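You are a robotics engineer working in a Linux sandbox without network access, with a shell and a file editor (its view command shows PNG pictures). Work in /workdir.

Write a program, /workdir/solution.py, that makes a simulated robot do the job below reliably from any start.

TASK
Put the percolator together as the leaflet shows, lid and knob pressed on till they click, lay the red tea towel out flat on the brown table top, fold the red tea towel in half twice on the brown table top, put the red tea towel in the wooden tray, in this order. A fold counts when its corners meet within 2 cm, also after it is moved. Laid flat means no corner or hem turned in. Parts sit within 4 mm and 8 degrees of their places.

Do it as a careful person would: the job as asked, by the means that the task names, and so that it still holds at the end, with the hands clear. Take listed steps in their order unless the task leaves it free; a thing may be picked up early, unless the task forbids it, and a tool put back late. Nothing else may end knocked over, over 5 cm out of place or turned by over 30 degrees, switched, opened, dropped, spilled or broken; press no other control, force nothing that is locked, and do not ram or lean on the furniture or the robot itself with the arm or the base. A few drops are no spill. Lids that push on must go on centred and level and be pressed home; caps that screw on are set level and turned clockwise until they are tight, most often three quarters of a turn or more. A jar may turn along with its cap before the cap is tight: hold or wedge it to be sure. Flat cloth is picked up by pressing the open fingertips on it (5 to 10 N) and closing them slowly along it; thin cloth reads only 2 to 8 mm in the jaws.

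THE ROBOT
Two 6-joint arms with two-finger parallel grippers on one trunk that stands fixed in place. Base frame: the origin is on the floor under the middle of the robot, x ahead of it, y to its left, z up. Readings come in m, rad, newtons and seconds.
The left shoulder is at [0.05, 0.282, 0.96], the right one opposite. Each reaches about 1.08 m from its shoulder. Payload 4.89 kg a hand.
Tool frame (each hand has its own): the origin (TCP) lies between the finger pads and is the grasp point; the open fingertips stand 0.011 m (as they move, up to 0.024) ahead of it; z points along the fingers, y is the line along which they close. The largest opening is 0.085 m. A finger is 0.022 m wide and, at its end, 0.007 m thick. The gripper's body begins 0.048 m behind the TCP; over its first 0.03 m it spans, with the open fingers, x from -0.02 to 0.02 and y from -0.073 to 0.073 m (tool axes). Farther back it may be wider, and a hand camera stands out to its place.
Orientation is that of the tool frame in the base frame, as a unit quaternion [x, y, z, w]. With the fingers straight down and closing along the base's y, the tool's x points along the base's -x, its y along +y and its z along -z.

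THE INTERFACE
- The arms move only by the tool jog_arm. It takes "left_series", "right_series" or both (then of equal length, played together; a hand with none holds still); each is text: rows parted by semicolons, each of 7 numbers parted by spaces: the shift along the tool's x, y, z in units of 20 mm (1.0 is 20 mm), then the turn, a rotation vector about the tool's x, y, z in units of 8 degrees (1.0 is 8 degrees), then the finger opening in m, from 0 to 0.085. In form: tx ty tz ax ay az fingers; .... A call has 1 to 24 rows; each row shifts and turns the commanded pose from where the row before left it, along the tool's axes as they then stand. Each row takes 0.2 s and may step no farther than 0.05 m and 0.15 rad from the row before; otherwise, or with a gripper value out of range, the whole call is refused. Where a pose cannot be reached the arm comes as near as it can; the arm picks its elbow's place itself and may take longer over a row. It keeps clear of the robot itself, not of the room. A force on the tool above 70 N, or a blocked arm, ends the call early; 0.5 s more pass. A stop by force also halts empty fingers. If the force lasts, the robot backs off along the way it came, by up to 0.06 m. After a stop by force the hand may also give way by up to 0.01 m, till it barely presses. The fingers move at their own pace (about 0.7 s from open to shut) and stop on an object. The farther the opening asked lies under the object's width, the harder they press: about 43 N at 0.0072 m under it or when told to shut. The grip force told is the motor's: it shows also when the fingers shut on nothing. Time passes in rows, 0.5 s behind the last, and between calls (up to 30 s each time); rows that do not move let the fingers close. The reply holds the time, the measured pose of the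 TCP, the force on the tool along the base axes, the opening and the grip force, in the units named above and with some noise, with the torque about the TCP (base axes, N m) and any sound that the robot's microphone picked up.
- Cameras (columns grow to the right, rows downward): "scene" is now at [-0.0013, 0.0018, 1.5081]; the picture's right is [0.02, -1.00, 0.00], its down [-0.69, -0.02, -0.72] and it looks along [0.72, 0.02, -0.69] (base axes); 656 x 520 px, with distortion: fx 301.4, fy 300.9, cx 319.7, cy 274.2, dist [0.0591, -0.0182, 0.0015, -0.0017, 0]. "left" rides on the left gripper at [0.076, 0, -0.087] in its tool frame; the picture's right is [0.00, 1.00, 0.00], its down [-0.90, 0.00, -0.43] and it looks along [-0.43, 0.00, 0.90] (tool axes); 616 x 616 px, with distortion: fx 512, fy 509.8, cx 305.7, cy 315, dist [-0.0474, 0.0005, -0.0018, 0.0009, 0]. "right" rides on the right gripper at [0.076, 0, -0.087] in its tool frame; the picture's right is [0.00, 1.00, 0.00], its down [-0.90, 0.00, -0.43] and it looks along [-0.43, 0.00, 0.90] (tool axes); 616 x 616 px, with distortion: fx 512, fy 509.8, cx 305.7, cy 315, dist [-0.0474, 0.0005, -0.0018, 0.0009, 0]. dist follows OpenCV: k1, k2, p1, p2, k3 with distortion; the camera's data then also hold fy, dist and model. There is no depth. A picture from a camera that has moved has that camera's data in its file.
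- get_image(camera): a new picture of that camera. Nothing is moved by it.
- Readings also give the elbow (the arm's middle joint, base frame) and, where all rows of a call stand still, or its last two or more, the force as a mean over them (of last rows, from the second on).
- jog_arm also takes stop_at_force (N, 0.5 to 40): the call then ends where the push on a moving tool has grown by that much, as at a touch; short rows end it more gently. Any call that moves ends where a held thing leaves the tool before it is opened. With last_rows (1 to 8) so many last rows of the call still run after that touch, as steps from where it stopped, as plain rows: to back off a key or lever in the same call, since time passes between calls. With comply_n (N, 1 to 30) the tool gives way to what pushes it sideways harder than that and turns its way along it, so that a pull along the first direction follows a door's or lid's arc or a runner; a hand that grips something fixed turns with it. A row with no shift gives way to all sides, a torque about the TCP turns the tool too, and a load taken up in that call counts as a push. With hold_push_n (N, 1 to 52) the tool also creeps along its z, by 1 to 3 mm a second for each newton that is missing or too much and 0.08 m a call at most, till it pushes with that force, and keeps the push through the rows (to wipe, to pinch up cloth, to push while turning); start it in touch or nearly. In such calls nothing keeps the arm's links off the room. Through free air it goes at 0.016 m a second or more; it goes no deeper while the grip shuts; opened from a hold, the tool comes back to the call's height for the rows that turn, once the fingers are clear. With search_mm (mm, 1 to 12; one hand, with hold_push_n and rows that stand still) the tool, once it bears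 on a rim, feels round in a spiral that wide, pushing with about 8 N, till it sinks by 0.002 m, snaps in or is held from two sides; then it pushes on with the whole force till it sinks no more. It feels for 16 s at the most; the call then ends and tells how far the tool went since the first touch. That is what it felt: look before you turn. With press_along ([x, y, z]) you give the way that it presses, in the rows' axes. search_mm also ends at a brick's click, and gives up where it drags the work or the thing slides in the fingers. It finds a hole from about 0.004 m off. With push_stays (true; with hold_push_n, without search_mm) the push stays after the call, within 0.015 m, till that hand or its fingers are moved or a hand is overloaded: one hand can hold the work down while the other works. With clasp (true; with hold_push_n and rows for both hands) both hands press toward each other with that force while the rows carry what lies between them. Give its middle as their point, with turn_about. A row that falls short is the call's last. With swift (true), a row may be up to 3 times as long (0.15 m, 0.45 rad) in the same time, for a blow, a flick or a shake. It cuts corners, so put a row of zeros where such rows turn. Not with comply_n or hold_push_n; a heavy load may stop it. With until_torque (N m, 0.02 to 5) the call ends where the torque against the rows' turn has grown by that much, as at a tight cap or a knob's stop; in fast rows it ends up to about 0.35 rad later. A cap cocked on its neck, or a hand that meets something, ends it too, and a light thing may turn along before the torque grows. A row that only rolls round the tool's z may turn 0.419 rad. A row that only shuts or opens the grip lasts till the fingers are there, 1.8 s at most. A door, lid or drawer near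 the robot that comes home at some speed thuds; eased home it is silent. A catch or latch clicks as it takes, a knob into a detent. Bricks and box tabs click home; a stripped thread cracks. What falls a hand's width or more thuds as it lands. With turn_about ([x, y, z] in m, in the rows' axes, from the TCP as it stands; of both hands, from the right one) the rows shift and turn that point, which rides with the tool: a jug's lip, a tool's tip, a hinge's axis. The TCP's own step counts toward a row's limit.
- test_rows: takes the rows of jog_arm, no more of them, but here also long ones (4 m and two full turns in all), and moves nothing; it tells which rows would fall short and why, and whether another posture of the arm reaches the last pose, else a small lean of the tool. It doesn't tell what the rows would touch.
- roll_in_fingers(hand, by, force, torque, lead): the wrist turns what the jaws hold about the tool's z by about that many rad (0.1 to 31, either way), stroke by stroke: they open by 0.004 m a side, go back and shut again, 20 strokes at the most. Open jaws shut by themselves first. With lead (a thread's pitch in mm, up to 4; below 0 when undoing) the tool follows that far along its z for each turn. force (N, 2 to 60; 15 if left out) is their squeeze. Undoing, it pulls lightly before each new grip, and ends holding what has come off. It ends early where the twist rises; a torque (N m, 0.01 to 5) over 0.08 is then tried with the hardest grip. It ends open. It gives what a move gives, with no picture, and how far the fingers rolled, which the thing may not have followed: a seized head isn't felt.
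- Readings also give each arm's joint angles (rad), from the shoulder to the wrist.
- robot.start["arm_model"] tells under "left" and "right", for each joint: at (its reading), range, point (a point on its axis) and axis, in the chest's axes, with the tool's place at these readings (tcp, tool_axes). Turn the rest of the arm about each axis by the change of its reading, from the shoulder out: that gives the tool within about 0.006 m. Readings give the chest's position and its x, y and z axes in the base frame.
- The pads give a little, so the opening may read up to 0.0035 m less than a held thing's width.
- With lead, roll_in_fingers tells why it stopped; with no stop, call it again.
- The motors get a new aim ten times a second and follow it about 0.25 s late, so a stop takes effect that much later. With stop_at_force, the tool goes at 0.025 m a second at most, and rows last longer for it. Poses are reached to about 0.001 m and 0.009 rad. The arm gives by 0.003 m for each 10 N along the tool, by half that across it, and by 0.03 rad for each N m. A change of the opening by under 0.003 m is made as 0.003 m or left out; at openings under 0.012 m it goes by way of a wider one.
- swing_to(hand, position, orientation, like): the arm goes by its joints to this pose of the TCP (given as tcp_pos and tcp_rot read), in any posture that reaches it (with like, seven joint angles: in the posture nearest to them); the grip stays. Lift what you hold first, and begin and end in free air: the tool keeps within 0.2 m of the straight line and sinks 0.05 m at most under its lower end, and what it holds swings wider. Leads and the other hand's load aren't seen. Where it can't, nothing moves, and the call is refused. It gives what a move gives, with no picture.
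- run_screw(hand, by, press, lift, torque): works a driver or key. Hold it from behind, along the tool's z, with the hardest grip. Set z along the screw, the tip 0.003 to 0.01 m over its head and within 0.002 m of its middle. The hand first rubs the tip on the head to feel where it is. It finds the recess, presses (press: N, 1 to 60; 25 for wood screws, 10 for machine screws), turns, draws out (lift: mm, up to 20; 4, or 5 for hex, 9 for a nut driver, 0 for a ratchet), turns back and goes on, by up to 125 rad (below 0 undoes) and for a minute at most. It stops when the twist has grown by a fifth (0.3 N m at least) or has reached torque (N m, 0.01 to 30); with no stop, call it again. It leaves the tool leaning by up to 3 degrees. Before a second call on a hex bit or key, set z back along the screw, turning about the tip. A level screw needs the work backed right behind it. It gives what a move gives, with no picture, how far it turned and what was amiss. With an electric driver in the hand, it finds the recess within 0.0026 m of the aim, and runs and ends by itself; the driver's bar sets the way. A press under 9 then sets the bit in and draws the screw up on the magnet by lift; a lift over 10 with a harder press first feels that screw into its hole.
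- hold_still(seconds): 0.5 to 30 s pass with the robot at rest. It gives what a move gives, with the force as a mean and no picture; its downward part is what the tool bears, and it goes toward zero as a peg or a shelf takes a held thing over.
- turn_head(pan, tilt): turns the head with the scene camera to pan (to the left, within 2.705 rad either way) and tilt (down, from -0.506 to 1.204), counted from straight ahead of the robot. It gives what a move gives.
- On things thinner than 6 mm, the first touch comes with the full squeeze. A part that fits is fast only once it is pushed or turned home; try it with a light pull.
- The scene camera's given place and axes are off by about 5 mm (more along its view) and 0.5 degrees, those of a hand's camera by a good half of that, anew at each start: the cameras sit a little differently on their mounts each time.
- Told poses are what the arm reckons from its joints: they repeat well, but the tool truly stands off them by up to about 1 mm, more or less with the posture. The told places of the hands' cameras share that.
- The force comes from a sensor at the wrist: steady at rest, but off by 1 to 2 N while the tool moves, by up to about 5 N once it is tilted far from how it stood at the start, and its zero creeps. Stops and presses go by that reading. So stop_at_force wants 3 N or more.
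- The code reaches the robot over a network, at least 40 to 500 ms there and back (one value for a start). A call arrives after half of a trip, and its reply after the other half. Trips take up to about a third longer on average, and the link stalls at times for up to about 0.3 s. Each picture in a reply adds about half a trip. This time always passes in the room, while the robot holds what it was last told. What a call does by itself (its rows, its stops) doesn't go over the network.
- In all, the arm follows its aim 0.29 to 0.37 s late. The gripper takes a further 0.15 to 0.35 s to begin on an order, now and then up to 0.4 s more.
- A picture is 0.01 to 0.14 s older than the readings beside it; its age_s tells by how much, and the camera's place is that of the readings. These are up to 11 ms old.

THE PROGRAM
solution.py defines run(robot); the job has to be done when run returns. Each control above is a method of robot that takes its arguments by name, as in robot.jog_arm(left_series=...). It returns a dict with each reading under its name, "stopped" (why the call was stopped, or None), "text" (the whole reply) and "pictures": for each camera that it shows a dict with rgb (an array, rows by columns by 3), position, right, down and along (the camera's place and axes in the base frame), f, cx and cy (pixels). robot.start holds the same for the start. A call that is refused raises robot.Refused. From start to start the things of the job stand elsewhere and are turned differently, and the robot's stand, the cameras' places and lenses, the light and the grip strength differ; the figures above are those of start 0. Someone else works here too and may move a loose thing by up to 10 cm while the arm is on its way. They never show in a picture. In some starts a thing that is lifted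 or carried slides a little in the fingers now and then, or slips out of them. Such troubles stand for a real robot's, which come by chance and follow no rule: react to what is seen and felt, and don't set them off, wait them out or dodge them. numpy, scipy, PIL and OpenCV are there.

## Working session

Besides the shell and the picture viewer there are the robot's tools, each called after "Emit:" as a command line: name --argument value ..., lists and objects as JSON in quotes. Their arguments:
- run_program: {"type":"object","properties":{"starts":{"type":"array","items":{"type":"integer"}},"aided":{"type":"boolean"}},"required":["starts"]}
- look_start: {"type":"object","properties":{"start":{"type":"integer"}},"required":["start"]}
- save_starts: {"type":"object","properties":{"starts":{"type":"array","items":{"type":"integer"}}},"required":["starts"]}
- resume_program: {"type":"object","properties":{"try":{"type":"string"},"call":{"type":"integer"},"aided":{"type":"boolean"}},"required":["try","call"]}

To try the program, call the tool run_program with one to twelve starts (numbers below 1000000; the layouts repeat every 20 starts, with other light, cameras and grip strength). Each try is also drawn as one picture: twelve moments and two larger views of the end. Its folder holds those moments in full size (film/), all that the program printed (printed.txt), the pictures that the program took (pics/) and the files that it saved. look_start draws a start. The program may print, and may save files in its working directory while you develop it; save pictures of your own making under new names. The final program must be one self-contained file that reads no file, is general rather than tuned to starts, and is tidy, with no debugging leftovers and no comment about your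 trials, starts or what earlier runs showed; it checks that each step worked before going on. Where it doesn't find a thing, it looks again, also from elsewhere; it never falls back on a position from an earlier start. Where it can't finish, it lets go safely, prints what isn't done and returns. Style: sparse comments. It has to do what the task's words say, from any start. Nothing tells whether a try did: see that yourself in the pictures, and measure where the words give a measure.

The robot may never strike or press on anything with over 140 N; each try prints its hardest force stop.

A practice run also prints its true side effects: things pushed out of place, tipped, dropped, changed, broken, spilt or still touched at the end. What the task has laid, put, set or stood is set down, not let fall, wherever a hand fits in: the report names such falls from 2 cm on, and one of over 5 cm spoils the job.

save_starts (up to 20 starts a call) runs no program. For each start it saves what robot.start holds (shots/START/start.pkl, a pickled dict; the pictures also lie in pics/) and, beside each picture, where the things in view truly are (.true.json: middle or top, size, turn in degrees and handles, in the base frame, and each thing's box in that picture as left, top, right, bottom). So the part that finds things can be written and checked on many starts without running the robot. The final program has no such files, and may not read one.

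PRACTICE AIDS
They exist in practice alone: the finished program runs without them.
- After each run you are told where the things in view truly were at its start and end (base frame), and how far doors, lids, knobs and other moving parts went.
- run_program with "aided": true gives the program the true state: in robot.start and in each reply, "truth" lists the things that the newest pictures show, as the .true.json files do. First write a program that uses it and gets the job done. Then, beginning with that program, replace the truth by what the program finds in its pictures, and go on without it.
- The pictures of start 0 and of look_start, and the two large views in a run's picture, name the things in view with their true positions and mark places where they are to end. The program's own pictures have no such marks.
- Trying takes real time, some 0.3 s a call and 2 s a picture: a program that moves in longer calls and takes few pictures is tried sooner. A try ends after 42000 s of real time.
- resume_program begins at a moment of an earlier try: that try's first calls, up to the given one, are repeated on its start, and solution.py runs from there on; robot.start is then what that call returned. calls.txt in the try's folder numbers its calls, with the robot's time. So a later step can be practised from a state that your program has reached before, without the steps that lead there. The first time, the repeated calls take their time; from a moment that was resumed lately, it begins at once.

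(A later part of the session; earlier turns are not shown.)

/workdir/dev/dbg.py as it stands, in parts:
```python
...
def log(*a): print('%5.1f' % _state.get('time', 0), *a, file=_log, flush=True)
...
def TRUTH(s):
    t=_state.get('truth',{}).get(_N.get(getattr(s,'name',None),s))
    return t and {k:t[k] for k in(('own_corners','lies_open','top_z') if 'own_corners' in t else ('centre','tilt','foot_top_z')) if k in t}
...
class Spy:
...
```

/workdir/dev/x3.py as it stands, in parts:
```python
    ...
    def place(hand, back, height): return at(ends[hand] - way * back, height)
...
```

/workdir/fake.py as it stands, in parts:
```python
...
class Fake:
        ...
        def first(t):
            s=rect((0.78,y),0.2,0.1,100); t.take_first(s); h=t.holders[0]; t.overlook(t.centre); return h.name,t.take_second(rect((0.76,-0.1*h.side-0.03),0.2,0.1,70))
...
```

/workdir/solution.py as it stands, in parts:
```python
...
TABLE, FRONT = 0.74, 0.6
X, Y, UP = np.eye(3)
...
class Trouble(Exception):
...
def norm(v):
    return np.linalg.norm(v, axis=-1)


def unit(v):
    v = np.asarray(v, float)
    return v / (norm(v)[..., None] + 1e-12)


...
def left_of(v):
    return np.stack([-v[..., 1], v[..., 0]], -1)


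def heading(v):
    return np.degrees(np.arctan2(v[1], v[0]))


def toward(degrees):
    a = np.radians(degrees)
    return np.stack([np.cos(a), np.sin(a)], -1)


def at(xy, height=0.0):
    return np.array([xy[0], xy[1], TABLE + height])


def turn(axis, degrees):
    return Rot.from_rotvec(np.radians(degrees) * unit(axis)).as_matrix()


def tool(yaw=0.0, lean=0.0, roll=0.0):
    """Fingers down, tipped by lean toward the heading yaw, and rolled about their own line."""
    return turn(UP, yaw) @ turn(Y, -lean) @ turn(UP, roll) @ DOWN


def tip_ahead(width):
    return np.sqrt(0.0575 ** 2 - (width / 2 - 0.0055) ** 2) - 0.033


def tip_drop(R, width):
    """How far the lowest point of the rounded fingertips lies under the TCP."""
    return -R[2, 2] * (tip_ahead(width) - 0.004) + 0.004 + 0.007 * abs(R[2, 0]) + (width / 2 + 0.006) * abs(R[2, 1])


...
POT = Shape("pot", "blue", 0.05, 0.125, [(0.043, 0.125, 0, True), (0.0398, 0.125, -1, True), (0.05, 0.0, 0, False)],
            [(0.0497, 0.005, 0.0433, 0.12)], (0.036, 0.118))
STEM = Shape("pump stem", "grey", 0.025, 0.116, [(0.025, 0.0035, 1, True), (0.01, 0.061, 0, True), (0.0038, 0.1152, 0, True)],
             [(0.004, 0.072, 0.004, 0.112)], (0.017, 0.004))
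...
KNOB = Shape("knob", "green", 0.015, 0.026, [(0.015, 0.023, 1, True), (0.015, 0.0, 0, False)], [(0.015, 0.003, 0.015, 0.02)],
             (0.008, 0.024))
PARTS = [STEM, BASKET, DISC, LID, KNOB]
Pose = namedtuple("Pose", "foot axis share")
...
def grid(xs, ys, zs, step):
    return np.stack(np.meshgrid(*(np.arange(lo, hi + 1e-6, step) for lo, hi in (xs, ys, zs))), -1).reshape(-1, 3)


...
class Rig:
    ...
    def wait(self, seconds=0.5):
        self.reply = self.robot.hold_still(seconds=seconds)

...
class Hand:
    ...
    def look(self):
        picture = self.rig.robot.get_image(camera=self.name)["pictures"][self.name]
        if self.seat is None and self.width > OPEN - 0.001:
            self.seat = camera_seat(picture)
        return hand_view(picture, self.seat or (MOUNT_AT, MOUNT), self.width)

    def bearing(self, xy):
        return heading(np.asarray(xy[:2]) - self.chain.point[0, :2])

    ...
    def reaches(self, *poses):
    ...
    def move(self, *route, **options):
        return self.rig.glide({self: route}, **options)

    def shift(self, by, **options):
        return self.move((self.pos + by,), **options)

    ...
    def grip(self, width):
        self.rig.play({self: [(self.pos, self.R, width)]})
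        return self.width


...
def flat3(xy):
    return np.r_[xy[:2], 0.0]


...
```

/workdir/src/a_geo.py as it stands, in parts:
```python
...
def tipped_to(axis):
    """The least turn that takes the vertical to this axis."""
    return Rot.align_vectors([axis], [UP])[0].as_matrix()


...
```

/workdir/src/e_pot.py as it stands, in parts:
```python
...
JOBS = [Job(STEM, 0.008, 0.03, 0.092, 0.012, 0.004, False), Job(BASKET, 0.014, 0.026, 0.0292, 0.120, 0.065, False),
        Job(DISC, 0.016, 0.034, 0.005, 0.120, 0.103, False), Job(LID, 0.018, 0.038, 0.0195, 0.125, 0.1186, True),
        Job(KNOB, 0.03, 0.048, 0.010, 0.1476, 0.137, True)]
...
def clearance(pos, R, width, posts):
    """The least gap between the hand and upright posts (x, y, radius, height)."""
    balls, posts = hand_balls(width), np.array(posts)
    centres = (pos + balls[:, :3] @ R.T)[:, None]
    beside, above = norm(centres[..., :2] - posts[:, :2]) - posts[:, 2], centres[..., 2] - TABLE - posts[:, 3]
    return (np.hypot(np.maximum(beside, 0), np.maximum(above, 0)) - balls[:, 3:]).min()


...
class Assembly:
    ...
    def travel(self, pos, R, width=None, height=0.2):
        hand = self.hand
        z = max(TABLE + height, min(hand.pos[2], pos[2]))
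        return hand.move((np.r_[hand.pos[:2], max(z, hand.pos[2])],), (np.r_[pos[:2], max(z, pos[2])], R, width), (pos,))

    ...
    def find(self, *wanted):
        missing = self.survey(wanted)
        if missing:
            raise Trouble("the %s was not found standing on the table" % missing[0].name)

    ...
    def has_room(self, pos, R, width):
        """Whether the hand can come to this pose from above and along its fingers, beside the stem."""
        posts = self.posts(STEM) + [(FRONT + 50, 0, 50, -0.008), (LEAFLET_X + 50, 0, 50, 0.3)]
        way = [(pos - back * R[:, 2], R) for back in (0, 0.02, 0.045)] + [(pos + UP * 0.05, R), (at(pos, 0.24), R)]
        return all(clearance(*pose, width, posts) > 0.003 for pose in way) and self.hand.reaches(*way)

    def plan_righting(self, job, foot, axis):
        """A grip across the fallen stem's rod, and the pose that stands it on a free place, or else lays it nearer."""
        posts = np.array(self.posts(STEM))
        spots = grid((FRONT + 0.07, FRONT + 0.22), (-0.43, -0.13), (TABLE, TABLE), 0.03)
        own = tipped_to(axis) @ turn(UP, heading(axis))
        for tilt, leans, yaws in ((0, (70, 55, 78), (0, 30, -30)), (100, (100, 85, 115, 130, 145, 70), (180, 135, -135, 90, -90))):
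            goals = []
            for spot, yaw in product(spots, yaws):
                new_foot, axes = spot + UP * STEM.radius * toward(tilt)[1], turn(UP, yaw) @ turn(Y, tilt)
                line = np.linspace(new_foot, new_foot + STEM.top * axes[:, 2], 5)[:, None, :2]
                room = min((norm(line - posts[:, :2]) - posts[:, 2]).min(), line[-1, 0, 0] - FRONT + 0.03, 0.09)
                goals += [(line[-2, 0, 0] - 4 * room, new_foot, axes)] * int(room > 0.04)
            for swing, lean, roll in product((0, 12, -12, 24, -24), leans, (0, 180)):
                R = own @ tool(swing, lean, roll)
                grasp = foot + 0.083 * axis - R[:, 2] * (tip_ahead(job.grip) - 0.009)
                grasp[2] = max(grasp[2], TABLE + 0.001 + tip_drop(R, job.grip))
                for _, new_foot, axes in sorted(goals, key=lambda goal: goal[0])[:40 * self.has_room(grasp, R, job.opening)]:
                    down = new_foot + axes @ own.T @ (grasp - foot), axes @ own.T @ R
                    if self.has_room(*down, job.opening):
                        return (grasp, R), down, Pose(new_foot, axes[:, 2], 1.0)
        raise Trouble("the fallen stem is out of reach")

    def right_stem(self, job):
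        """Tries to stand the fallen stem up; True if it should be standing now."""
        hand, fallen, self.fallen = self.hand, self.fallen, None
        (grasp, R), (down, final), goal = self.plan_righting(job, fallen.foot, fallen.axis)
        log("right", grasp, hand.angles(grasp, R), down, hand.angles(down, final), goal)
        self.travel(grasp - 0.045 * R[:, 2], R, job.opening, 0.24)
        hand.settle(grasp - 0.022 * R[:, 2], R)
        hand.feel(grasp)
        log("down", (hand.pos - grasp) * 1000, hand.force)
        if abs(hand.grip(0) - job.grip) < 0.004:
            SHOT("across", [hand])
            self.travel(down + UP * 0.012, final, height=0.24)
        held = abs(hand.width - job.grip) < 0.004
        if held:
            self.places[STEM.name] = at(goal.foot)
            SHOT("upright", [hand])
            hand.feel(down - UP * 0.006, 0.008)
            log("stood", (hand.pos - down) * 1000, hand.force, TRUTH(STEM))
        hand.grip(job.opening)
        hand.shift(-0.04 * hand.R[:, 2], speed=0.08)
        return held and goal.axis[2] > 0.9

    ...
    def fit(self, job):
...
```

```bash
cd /workdir && python3 - <<'E'
s=open('src/e_pot.py').read()
a=s.index('    def plan_righting('); b=s.index('    def right_stem(')
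s=s[:a]+'''    def free_places(self, tilt, yaws):
        """The feet and axes with which the stem can rest near the table's edge at this tilt, the best first."""
        posts, found = np.array(self.posts(STEM)), []
        for spot, yaw in product(grid((FRONT + 0.07, FRONT + 0.22), (-0.42, -0.12), (TABLE, TABLE), 0.03), yaws):
            foot, axes = spot + UP * STEM.radius * toward(tilt)[1], turn(UP, yaw) @ turn(Y, tilt)
            line = np.linspace(foot, foot + STEM.top * axes[:, 2], 5)[:, :2]
            room = min((norm(line[:, None] - posts[:, :2]) - posts[:, 2]).min(), 0.09)
            if room > 0.04 and line[-1, 0] > FRONT + 0.03 and -0.45 < line[-1, 1] < -0.1:
                found.append((line[-2, 0] - 4 * room, foot, axes))
        return [place[1:] for place in sorted(found, key=lambda place: place[0])[:40]]

    def plan_righting(self, job, foot, axis):
        """A grip across the fallen stem's rod, and the pose that stands it on a free place, or else lays it nearer."""
        own = tipped_to(axis) @ turn(UP, heading(axis))
        standing, lying = self.free_places(0, (0, 30, -30)), self.free_places(100, (180, 135, -135, 90, -90))
        for places, height, leans in ((standing, 0.083, (70, 55, 78)), (lying, 0.083, (100, 85, 115, 130, 145)), (lying, 0.035, (100, 85, 115, 70))):
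            for swing, lean, roll in product((0, 12, -12, 24, -24), leans, (0, 180)):
                R = own @ tool(swing, lean, roll)
                grasp = foot + height * axis - R[:, 2] * (tip_ahead(job.grip) - 0.009)
                grasp[2] = max(grasp[2], TABLE + 0.001 + tip_drop(R, job.grip))
                for new_foot, axes in places if self.has_room(grasp, R, job.opening) else []:
                    down = new_foot + axes @ own.T @ (grasp - foot), axes @ own.T @ R
                    if self.has_room(*down, job.opening):
                        return (grasp, R), down, Pose(new_foot, axes[:, 2], 1.0)
        raise Trouble("the fallen stem is out of reach")

'''+s[b:]
open('src/e_pot.py','w').write(s)
E
python3 t41.py 0 1 2 3 4 5 6 7 8 9 10 11 12 13 14 15 16 17 18 19 | grep -v "\] [0-9]* [01] \["
cat > dev/drop.py <<'E'

# dev only: emulated drops
class Dropper(Assembly):
    def __init__(s, rig):
        super().__init__(rig)
        s.rng = np.random.default_rng(int(abs(rig.right.pos[0] * 1e4) + abs(rig.right.pos[1] * 1e7)) + SEED)
        s.todo = {STEM.name} | set(s.rng.choice([p.name for p in PARTS[1:]], OTHERS, replace=False))
    def insert(s, job, R, held):
        hand, shape, rng = s.hand, job.shape, s.rng
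        if shape.name not in s.todo: return super().insert(job, R, held)
        s.todo.remove(shape.name)
        pot = s.places[POT.name]; others = [p for p in PARTS if p is not shape and p not in s.done]
        kind = 'pot' if rng.uniform() < (0.17 if shape is STEM else 0.5) or shape is KNOB and rng.uniform() < 0.5 else 'table'
        if kind == 'pot':
            off = toward(rng.uniform(0, 360)) * rng.uniform(0.004, 0.012)
            pos = pot + np.r_[off, max(job.entry, 0.125) + (0.02 if shape is not STEM else -0.06)] - R @ held.foot
            s.travel(pos, R, height=0.3)
        elif shape is STEM:
            h = rng.uniform(0, 360); T = turn(flat3(left_of(toward(h))), 50)
            way = T @ tool(h, 25); way = T @ hand.R
            pos = at(s.places[shape.name], 0.03) - way @ held.foot
            hand.shift(UP * 0.05)
            for k in range(12):
                if hand.reaches((pos, way)) and clearance(pos, way, 0.05, s.posts(STEM) + [(FRONT + 50, 0, 50, 0)]) > 0.01: break
                h += 37; way = turn(flat3(left_of(toward(h))), 50) @ hand.R; pos = at(s.places[shape.name], 0.03) - way @ held.foot
            hand.move((pos + UP * 0.03, way), (pos,))
        elif others:
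            o = others[-2] if len(others) > 1 else others[0]
            d = unit(s.places[shape.name] - s.places[o.name])
            pos = s.places[o.name] + d * (o.radius + shape.radius - rng.uniform(0.006, 0.016)) + UP * 0.045
            R = tool(hand.bearing(pos), np.degrees(np.arccos(-hand.R[2, 2])))
            s.travel(pos - R @ held.foot, R, height=0.3)
        else:
            hand.move((hand.pos + UP * 0.12, turn(Y, -25) @ hand.R))
        hand.grip(job.grip + 0.02); s.rig.wait(2)
        hand.shift(UP * 0.03); hand.look()
        log('DROPPED', shape.name, kind, TRUTH(shape))
        return False
def run(robot):
    rig = Rig(Spy(robot)); a = Dropper(rig)
    try:
        a.find(POT, *PARTS)
        for job in JOBS[:UPTO]:
            log("==", job.shape.name); a.fit(job); a.done.append(job.shape); log('fitted', TRUTH(job.shape))
        print('Done.')
    except (Trouble, Cap) as why:
        print('Stopped', repr(why)); log('STOP', repr(why))
E
cat src/[a-z]_*.py dev/dbg.py dev/drop.py > solution.py; echo "CAP=420;SEED=0;OTHERS=2;UPTO=5" >> solution.py
```

```text
2 [ 0.76 -0.32] 316 FAIL 0 0.0s
2 [ 0.79 -0.33] 301 FAIL 0 0.1s
13 [0.89 0.01] 299 FAIL 0 0.2s
117 3
```

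Emit:
run_program --starts '[200,201,202,203,204,205,206,207,208,209,210,211]' --aided true

```text
start 200: the program ran to its end; ended at 276 s after 169 calls; force stops 0; side effects: perc knob is still touched; picture: runs/044_start200/film.png
truly, at the start (base frame, m): percolator pot middle [0.918, -0.2, 0.802], turned 0.0 degrees; pump stem middle [0.712, -0.254, 0.798], turned -54.0 degrees; grounds basket middle [0.946, -0.402, 0.759], turned -149.0 degrees; spreader disc middle [0.659, -0.014, 0.747], turned -9.0 degrees; percolator lid middle [0.713, -0.374, 0.754], turned 22.0 degrees; lid knob middle [0.924, -0.32, 0.753], turned 26.0 degrees; red tea towel middle [0.885, 0.067, 0.759], its own corners [[0.805, 0.096, 0.741], [0.902, 0.114, 0.743], [1.059, 0.069, 0.741], [0.885, -0.024, 0.741]], 28% lying open; brown table top top [0.91, 0.1, 0.74], turned -90.0 degrees; wooden tray inside top [0.839, 0.455, 0.744], turned -89.0 degrees
truly, at the end (base frame, m): percolator pot middle [0.918, -0.2, 0.802], turned 0.0 degrees; spreader disc middle [0.916, -0.202, 0.85], turned -29.0 degrees; percolator lid middle [0.915, -0.2, 0.873], turned 29.0 degrees; lid knob middle [0.916, -0.203, 0.9], turned 36.0 degrees; red tea towel middle [0.885, 0.067, 0.759], its own corners [[0.805, 0.096, 0.741], [0.902, 0.114, 0.743], [1.059, 0.069, 0.741], [0.885, -0.024, 0.741]], 28% lying open; brown table top top [0.91, 0.1, 0.74], turned -90.0 degrees; wooden tray inside top [0.839, 0.455, 0.744], turned -89.0 degrees; leaflet middle [1.114, -0.34, 0.873], turned -90.0 degrees
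Stopped Trouble('the knob would not go into its place')

start 201: the program ran to its end; ended at 293 s after 163 calls; force stops 0; side effects: none; picture: runs/044_start201/film.png
truly, at the start (base frame, m): percolator pot middle [0.89, -0.154, 0.802], turned 15.0 degrees; pump stem middle [0.679, -0.368, 0.798], turned 80.0 degrees; grounds basket middle [0.731, -0.15, 0.759], turned -109.0 degrees; spreader disc middle [0.725, -0.057, 0.747], turned 97.0 degrees; percolator lid middle [0.926, -0.351, 0.754], turned 108.0 degrees; lid knob middle [0.683, -0.253, 0.753], turned 30.0 degrees; red tea towel middle [0.915, 0.123, 0.758], its own corners [[0.814, 0.126, 0.741], [0.916, 0.17, 0.741], [1.091, 0.172, 0.741], [0.908, 0.026, 0.741]], 29% lying open; brown table top top [0.91, 0.1, 0.74], turned -90.0 degrees; wooden tray inside top [0.926, 0.482, 0.744], turned -87.0 degrees
truly, at the end (base frame, m): percolator pot middle [0.89, -0.155, 0.802], turned 15.0 degrees; spreader disc middle [0.888, -0.157, 0.85], turned -12.0 degrees; percolator lid middle [0.887, -0.155, 0.873], turned 121.0 degrees; lid knob middle [1.216, 0.0, 0.753], turned 132.0 degrees; red tea towel middle [0.915, 0.123, 0.758], its own corners [[0.814, 0.126, 0.741], [0.916, 0.17, 0.741], [1.091, 0.172, 0.741], [0.908, 0.026, 0.741]], 29% lying open; brown table top top [0.91, 0.1, 0.74], turned -90.0 degrees; wooden tray inside top [0.926, 0.482, 0.744], turned -87.0 degrees; leaflet middle [1.115, -0.3, 0.873], turned -89.0 degrees
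Stopped Trouble('the knob was not found')

start 202: the program ran to its end; ended at 238 s after 140 calls; force stops 0; side effects: none; picture: runs/044_start202/film.png
truly, at the start (base frame, m): percolator pot middle [0.853, -0.156, 0.802], turned 73.0 degrees; pump stem middle [0.789, -0.314, 0.798], turned -2.0 degrees; grounds basket middle [0.666, -0.345, 0.759], turned -71.0 degrees; spreader disc middle [0.729, -0.121, 0.747], turned 3.0 degrees; percolator lid middle [0.767, -0.409, 0.754], turned 93.0 degrees; lid knob middle [0.695, -0.249, 0.753], turned 179.0 degrees; red tea towel middle [0.868, 0.134, 0.762], its own corners [[0.782, 0.153, 0.741], [0.883, 0.175, 0.741], [1.019, 0.17, 0.742], [0.856, 0.062, 0.741]], 21% lying open; wooden tray inside top [0.845, 0.449, 0.744], turned -118.0 degrees
truly, at the end (base frame, m): percolator pot middle [0.853, -0.158, 0.802], turned 74.0 degrees; spreader disc middle [0.854, -0.162, 0.85], turned -3.0 degrees; percolator lid middle [0.853, -0.161, 0.873], turned 127.0 degrees; lid knob middle [0.853, -0.161, 0.89], turned -177.0 degrees; red tea towel middle [0.868, 0.134, 0.762], its own corners [[0.782, 0.153, 0.741], [0.883, 0.175, 0.741], [1.019, 0.17, 0.742], [0.856, 0.062, 0.741]], 21% lying open; brown table top top [0.91, 0.1, 0.74], turned -90.0 degrees; wooden tray inside top [0.845, 0.449, 0.744], turned -118.0 degrees; leaflet middle [1.114, -0.295, 0.873], turned -88.0 degrees
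Done.

start 203: the program ran to its end; ended at 252 s after 162 calls; force stops 0; side effects: perc knob is still touched; picture: runs/044_start203/film.png
truly, at the start (base frame, m): percolator pot middle [0.928, -0.189, 0.802], turned -78.0 degrees; pump stem middle [0.8, -0.069, 0.798], turned -72.0 degrees; grounds basket middle [0.894, -0.329, 0.759], turned -173.0 degrees; spreader disc middle [0.698, -0.061, 0.747], turned -41.0 degrees; percolator lid middle [0.686, -0.38, 0.754], turned -41.0 degrees; lid knob middle [0.809, -0.163, 0.753], turned -136.0 degrees; red tea towel middle [0.848, 0.129, 0.758], its own corners [[0.765, 0.14, 0.741], [0.853, 0.179, 0.741], [0.994, 0.188, 0.741], [0.893, 0.044, 0.741]], 29% lying open; wooden tray inside top [0.886, 0.357, 0.744], turned -92.0 degrees; wooden tray middle [0.886, 0.357, 0.755], turned -92.0 degrees
truly, at the end (base frame, m): percolator pot middle [0.928, -0.19, 0.802], turned -78.0 degrees; percolator lid middle [0.927, -0.187, 0.873], turned -30.0 degrees; lid knob middle [0.927, -0.19, 0.9], turned 159.0 degrees; red tea towel middle [0.848, 0.129, 0.758], its own corners [[0.765, 0.14, 0.741], [0.853, 0.179, 0.741], [0.994, 0.188, 0.741], [0.893, 0.044, 0.741]], 29% lying open; wooden tray inside top [0.886, 0.357, 0.744], turned -92.0 degrees; leaflet middle [1.115, -0.338, 0.873], turned -88.0 degrees; wooden tray middle [0.886, 0.357, 0.755], turned -92.0 degrees
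Stopped Trouble('the knob would not go into its place')

start 204: the program ran to its end; ended at 163 s after 87 calls; force stops 0; side effects: none; picture: runs/044_start204/film.png
truly, at the start (base frame, m): percolator pot middle [0.918, -0.2, 0.802], turned 0.0 degrees; pump stem middle [0.782, -0.187, 0.798], turned 70.0 degrees; grounds basket middle [0.681, -0.153, 0.759], turned -124.0 degrees; spreader disc middle [0.783, -0.071, 0.747], turned 100.0 degrees; percolator lid middle [0.924, -0.329, 0.754], turned -103.0 degrees; lid knob middle [0.689, -0.059, 0.753], turned 56.0 degrees; red tea towel middle [0.903, 0.127, 0.761], its own corners [[0.816, 0.131, 0.741], [0.91, 0.17, 0.743], [1.046, 0.158, 0.741], [0.904, 0.023, 0.742]], 24% lying open; brown table top top [0.91, 0.1, 0.74], turned -90.0 degrees; wooden tray inside top [0.914, 0.404, 0.744], turned -111.0 degrees
truly, at the end (base frame, m): percolator pot middle [0.918, -0.2, 0.802], turned 0.0 degrees; pump stem middle [0.914, -0.2, 0.802], turned 75.0 degrees; grounds basket middle [0.857, -0.268, 0.769], turned -73.0 degrees; spreader disc middle [0.783, -0.071, 0.747], turned 100.0 degrees; percolator lid middle [0.924, -0.329, 0.754], turned -103.0 degrees; lid knob middle [0.689, -0.059, 0.753], turned 56.0 degrees; red tea towel middle [0.903, 0.127, 0.761], its own corners [[0.816, 0.131, 0.741], [0.91, 0.17, 0.743], [1.046, 0.158, 0.741], [0.904, 0.023, 0.742]], 24% lying open; brown table top top [0.91, 0.1, 0.74], turned -90.0 degrees; wooden tray inside top [0.914, 0.404, 0.744], turned -111.0 degrees; leaflet middle [1.117, -0.319, 0.873], turned -90.0 degrees
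Stopped Trouble('the basket was not found')

start 205: the program ran to its end; ended at 143 s after 81 calls; force stops 0; side effects: none; picture: runs/044_start205/film.png
truly, at the start (base frame, m): percolator pot middle [0.889, -0.167, 0.802], turned 92.0 degrees; pump stem middle [0.784, -0.289, 0.798], turned 32.0 degrees; grounds basket middle [0.84, -0.382, 0.759], turned 159.0 degrees; spreader disc middle [0.778, -0.124, 0.747], turned -76.0 degrees; percolator lid middle [0.657, -0.331, 0.754], turned -34.0 degrees; lid knob middle [0.963, -0.406, 0.753], turned -41.0 degrees; red tea towel middle [0.813, 0.149, 0.758], its own corners [[0.742, 0.189, 0.741], [0.839, 0.172, 0.741], [0.982, 0.119, 0.741], [0.779, 0.081, 0.741]], 25% lying open; wooden tray inside top [0.859, 0.425, 0.744], turned -59.0 degrees
truly, at the end (base frame, m): percolator pot middle [0.889, -0.167, 0.802], turned 92.0 degrees; pump stem middle [0.89, -0.17, 0.802], turned 40.0 degrees; grounds basket middle [0.89, -0.17, 0.824], turned 172.0 degrees; spreader disc middle [0.893, -0.188, 0.858], turned -93.0 degrees; percolator lid middle [0.657, -0.331, 0.754], turned -34.0 degrees; lid knob middle [0.963, -0.406, 0.753], turned -41.0 degrees; red tea towel middle [0.813, 0.149, 0.758], its own corners [[0.742, 0.189, 0.741], [0.839, 0.172, 0.741], [0.982, 0.119, 0.741], [0.779, 0.081, 0.741]], 25% lying open; brown table top top [0.91, 0.1, 0.74], turned -90.0 degrees; wooden tray inside top [0.859, 0.425, 0.744], turned -59.0 degrees; leaflet middle [1.114, -0.34, 0.873], turned -90.0 degrees
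Stopped Trouble('the spreader disc was not found')

start 206: the program ran to its end; ended at 416 s after 190 calls; force stops 3, the hardest at 101 N; side effects: none; picture: runs/044_start206/film.png
truly, at the start (base frame, m): percolator pot middle [0.79, -0.192, 0.802], turned 5.0 degrees; pump stem middle [0.778, -0.055, 0.798], turned -148.0 degrees; grounds basket middle [0.897, -0.382, 0.759], turned 63.0 degrees; spreader disc middle [0.669, -0.301, 0.747], turned -172.0 degrees; percolator lid middle [0.733, -0.409, 0.754], turned -102.0 degrees; lid knob middle [0.655, 0.018, 0.753], turned -44.0 degrees; red tea towel middle [0.869, 0.138, 0.758], its own corners [[0.775, 0.124, 0.745], [0.861, 0.192, 0.749], [1.008, 0.216, 0.741], [0.884, 0.088, 0.748]], 27% lying open; brown table top top [0.91, 0.1, 0.74], turned -90.0 degrees; wooden tray inside top [0.938, 0.494, 0.744], turned -115.0 degrees
truly, at the end (base frame, m): percolator pot middle [0.79, -0.194, 0.802], turned 6.0 degrees; pump stem middle [0.787, -0.193, 0.802], turned -138.0 degrees; percolator lid middle [0.787, -0.194, 0.873], turned -83.0 degrees; lid knob middle [0.826, -0.514, 0.755], turned -29.0 degrees; red tea towel middle [0.869, 0.138, 0.758], its own corners [[0.775, 0.124, 0.745], [0.861, 0.192, 0.749], [1.008, 0.216, 0.741], [0.884, 0.088, 0.748]], 27% lying open; brown table top top [0.91, 0.1, 0.74], turned -90.0 degrees; wooden tray inside top [0.938, 0.494, 0.744], turned -115.0 degrees; leaflet middle [1.09, -0.289, 0.873], turned -95.0 degrees
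Stopped Trouble('the knob is not in its place')

start 207: the program ran to its end; ended at 324 s after 163 calls; force stops 0; side effects: none; picture: runs/044_start207/film.png
truly, at the start (base frame, m): percolator pot middle [0.893, -0.164, 0.802], turned 98.0 degrees; pump stem middle [0.794, -0.404, 0.798], turned -3.0 degrees; grounds basket middle [0.752, -0.066, 0.759], turned 169.0 degrees; spreader disc middle [0.877, -0.39, 0.747], turned 159.0 degrees; percolator lid middle [0.752, -0.27, 0.754], turned 13.0 degrees; lid knob middle [0.764, -0.153, 0.753], turned 72.0 degrees; red tea towel middle [0.856, 0.155, 0.757], its own corners [[0.768, 0.169, 0.741], [0.867, 0.187, 0.742], [1.019, 0.205, 0.741], [0.848, 0.041, 0.741]], 29% lying open; brown table top top [0.91, 0.1, 0.74], turned -90.0 degrees; wooden tray inside top [0.851, 0.428, 0.744], turned -120.0 degrees
truly, at the end (base frame, m): percolator pot middle [0.893, -0.164, 0.802], turned 98.0 degrees; grounds basket middle [0.894, -0.168, 0.824], turned 159.0 degrees; percolator lid middle [0.894, -0.167, 0.873], turned 74.0 degrees; lid knob middle [0.958, -0.312, 0.755], turned -42.0 degrees; red tea towel middle [0.856, 0.155, 0.757], its own corners [[0.768, 0.169, 0.741], [0.867, 0.187, 0.742], [1.019, 0.205, 0.741], [0.848, 0.041, 0.741]], 29% lying open; brown table top top [0.91, 0.1, 0.74], turned -90.0 degrees; wooden tray inside top [0.851, 0.428, 0.744], turned -120.0 degrees; leaflet middle [1.071, -0.324, 0.873], turned -90.0 degrees
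Stopped Trouble('the knob was not found')

start 208: the program ran to its end; ended at 290 s after 162 calls; force stops 0; side effects: none; picture: runs/044_start208/film.png
truly, at the start (base frame, m): percolator pot middle [0.866, -0.246, 0.802], turned -1.0 degrees; pump stem middle [0.714, -0.256, 0.798], turned -77.0 degrees; grounds basket middle [0.877, -0.37, 0.759], turned -123.0 degrees; spreader disc middle [0.79, -0.059, 0.747], turned 1.0 degrees; percolator lid middle [0.699, -0.406, 0.754], turned 78.0 degrees; lid knob middle [0.887, -0.125, 0.753], turned -153.0 degrees; red tea towel middle [0.833, 0.127, 0.758], its own corners [[0.733, 0.104, 0.741], [0.827, 0.166, 0.742], [0.99, 0.211, 0.741], [0.86, 0.016, 0.741]], 31% lying open; wooden tray inside top [0.937, 0.469, 0.744], turned -72.0 degrees
truly, at the end (base frame, m): percolator pot middle [0.87, -0.26, 0.802], turned -2.0 degrees; spreader disc middle [0.869, -0.259, 0.85], turned -14.0 degrees; percolator lid middle [0.868, -0.26, 0.873], turned 128.0 degrees; lid knob middle [0.868, -0.26, 0.89], turned -168.0 degrees; red tea towel middle [0.833, 0.127, 0.758], its own corners [[0.733, 0.104, 0.741], [0.827, 0.166, 0.742], [0.99, 0.211, 0.741], [0.86, 0.016, 0.741]], 31% lying open; wooden tray inside top [0.937, 0.469, 0.744], turned -72.0 degrees; leaflet middle [1.096, -0.299, 0.873], turned -83.0 degrees
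Done.

start 209: the program ran to its end; ended at 241 s after 140 calls; force stops 0; side effects: none; picture: runs/044_start209/film.png
truly, at the start (base frame, m): percolator pot middle [0.875, -0.143, 0.802], turned 93.0 degrees; pump stem middle [0.672, -0.382, 0.798], turned 155.0 degrees; grounds basket middle [0.832, -0.284, 0.759], turned -178.0 degrees; spreader disc middle [0.722, -0.273, 0.747], turned -79.0 degrees; percolator lid middle [0.872, -0.426, 0.754], turned -130.0 degrees; lid knob middle [0.746, -0.072, 0.753], turned 176.0 degrees; red tea towel middle [0.894, 0.124, 0.76], its own corners [[0.819, 0.128, 0.741], [0.908, 0.166, 0.742], [1.039, 0.19, 0.741], [0.897, 0.03, 0.741]], 25% lying open; brown table top top [0.91, 0.1, 0.74], turned -90.0 degrees; wooden tray inside top [0.867, 0.333, 0.744], turned -89.0 degrees
truly, at the end (base frame, m): percolator pot middle [0.876, -0.143, 0.802], turned 93.0 degrees; percolator lid middle [0.876, -0.146, 0.873], turned -22.0 degrees; lid knob middle [0.876, -0.146, 0.89], turned 169.0 degrees; red tea towel middle [0.894, 0.124, 0.76], its own corners [[0.819, 0.128, 0.741], [0.908, 0.166, 0.742], [1.039, 0.19, 0.741], [0.897, 0.03, 0.741]], 25% lying open; brown table top top [0.91, 0.1, 0.74], turned -90.0 degrees; wooden tray inside top [0.867, 0.333, 0.744], turned -89.0 degrees; leaflet middle [1.119, -0.299, 0.873], turned -88.0 degrees
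Done.

start 210: the program ran to its end; ended at 139 s after 81 calls; force stops 0; side effects: none; picture: runs/044_start210/film.png
truly, at the start (base frame, m): percolator pot middle [0.887, -0.207, 0.802], turned -3.0 degrees; pump stem middle [0.816, -0.076, 0.798], turned 41.0 degrees; grounds basket middle [0.921, -0.438, 0.759], turned 163.0 degrees; spreader disc middle [0.681, -0.078, 0.747], turned -161.0 degrees; percolator lid middle [0.679, -0.288, 0.754], turned -84.0 degrees; lid knob middle [0.66, -0.195, 0.753], turned -176.0 degrees; red tea towel middle [0.923, 0.129, 0.759], its own corners [[0.844, 0.139, 0.741], [0.94, 0.171, 0.741], [1.074, 0.174, 0.741], [0.934, -0.001, 0.741]], 27% lying open; brown table top top [0.91, 0.1, 0.74], turned -90.0 degrees; wooden tray inside top [0.936, 0.412, 0.744], turned -119.0 degrees; wooden tray middle [0.936, 0.412, 0.755], turned -119.0 degrees
truly, at the end (base frame, m): percolator pot middle [0.887, -0.207, 0.802], turned -3.0 degrees; pump stem middle [0.885, -0.206, 0.802], turned 34.0 degrees; grounds basket middle [0.885, -0.206, 0.824], turned 174.0 degrees; spreader disc middle [0.901, -0.199, 0.859], turned 177.0 degrees; percolator lid middle [0.679, -0.288, 0.754], turned -84.0 degrees; lid knob middle [0.66, -0.195, 0.753], turned -176.0 degrees; red tea towel middle [0.923, 0.129, 0.759], its own corners [[0.844, 0.139, 0.741], [0.94, 0.171, 0.741], [1.074, 0.174, 0.741], [0.934, -0.001, 0.741]], 27% lying open; brown table top top [0.91, 0.1, 0.74], turned -90.0 degrees; wooden tray inside top [0.936, 0.412, 0.744], turned -119.0 degrees; leaflet middle [1.109, -0.309, 0.873], turned -90.0 degrees; wooden tray middle [0.936, 0.412, 0.755], turned -119.0 degrees
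Stopped Trouble('the spreader disc was not found')

start 211: the program ran to its end; ended at 325 s after 168 calls; force stops 0; side effects: none; picture: runs/044_start211/film.png
truly, at the start (base frame, m): percolator pot middle [0.921, -0.179, 0.802], turned -97.0 degrees; pump stem middle [0.909, -0.452, 0.798], turned 116.0 degrees; grounds basket middle [0.693, -0.081, 0.759], turned 110.0 degrees; spreader disc middle [0.773, -0.213, 0.747], turned 10.0 degrees; percolator lid middle [0.697, -0.339, 0.754], turned 51.0 degrees; lid knob middle [0.869, -0.349, 0.753], turned -65.0 degrees; red tea towel middle [0.848, 0.126, 0.759], its own corners [[0.757, 0.124, 0.742], [0.832, 0.183, 0.741], [0.994, 0.192, 0.741], [0.831, 0.051, 0.742]], 27% lying open; wooden tray inside top [0.825, 0.487, 0.744], turned -70.0 degrees
truly, at the end (base frame, m): percolator pot middle [0.923, -0.182, 0.802], turned -98.0 degrees; percolator lid middle [0.923, -0.179, 0.873], turned 61.0 degrees; lid knob middle [0.923, -0.179, 0.89], turned -55.0 degrees; red tea towel middle [0.848, 0.126, 0.759], its own corners [[0.757, 0.124, 0.742], [0.832, 0.183, 0.741], [0.994, 0.192, 0.741], [0.831, 0.051, 0.742]], 27% lying open; wooden tray inside top [0.825, 0.487, 0.744], turned -70.0 degrees; leaflet middle [1.112, -0.335, 0.873], turned -88.0 degrees
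Done.
```

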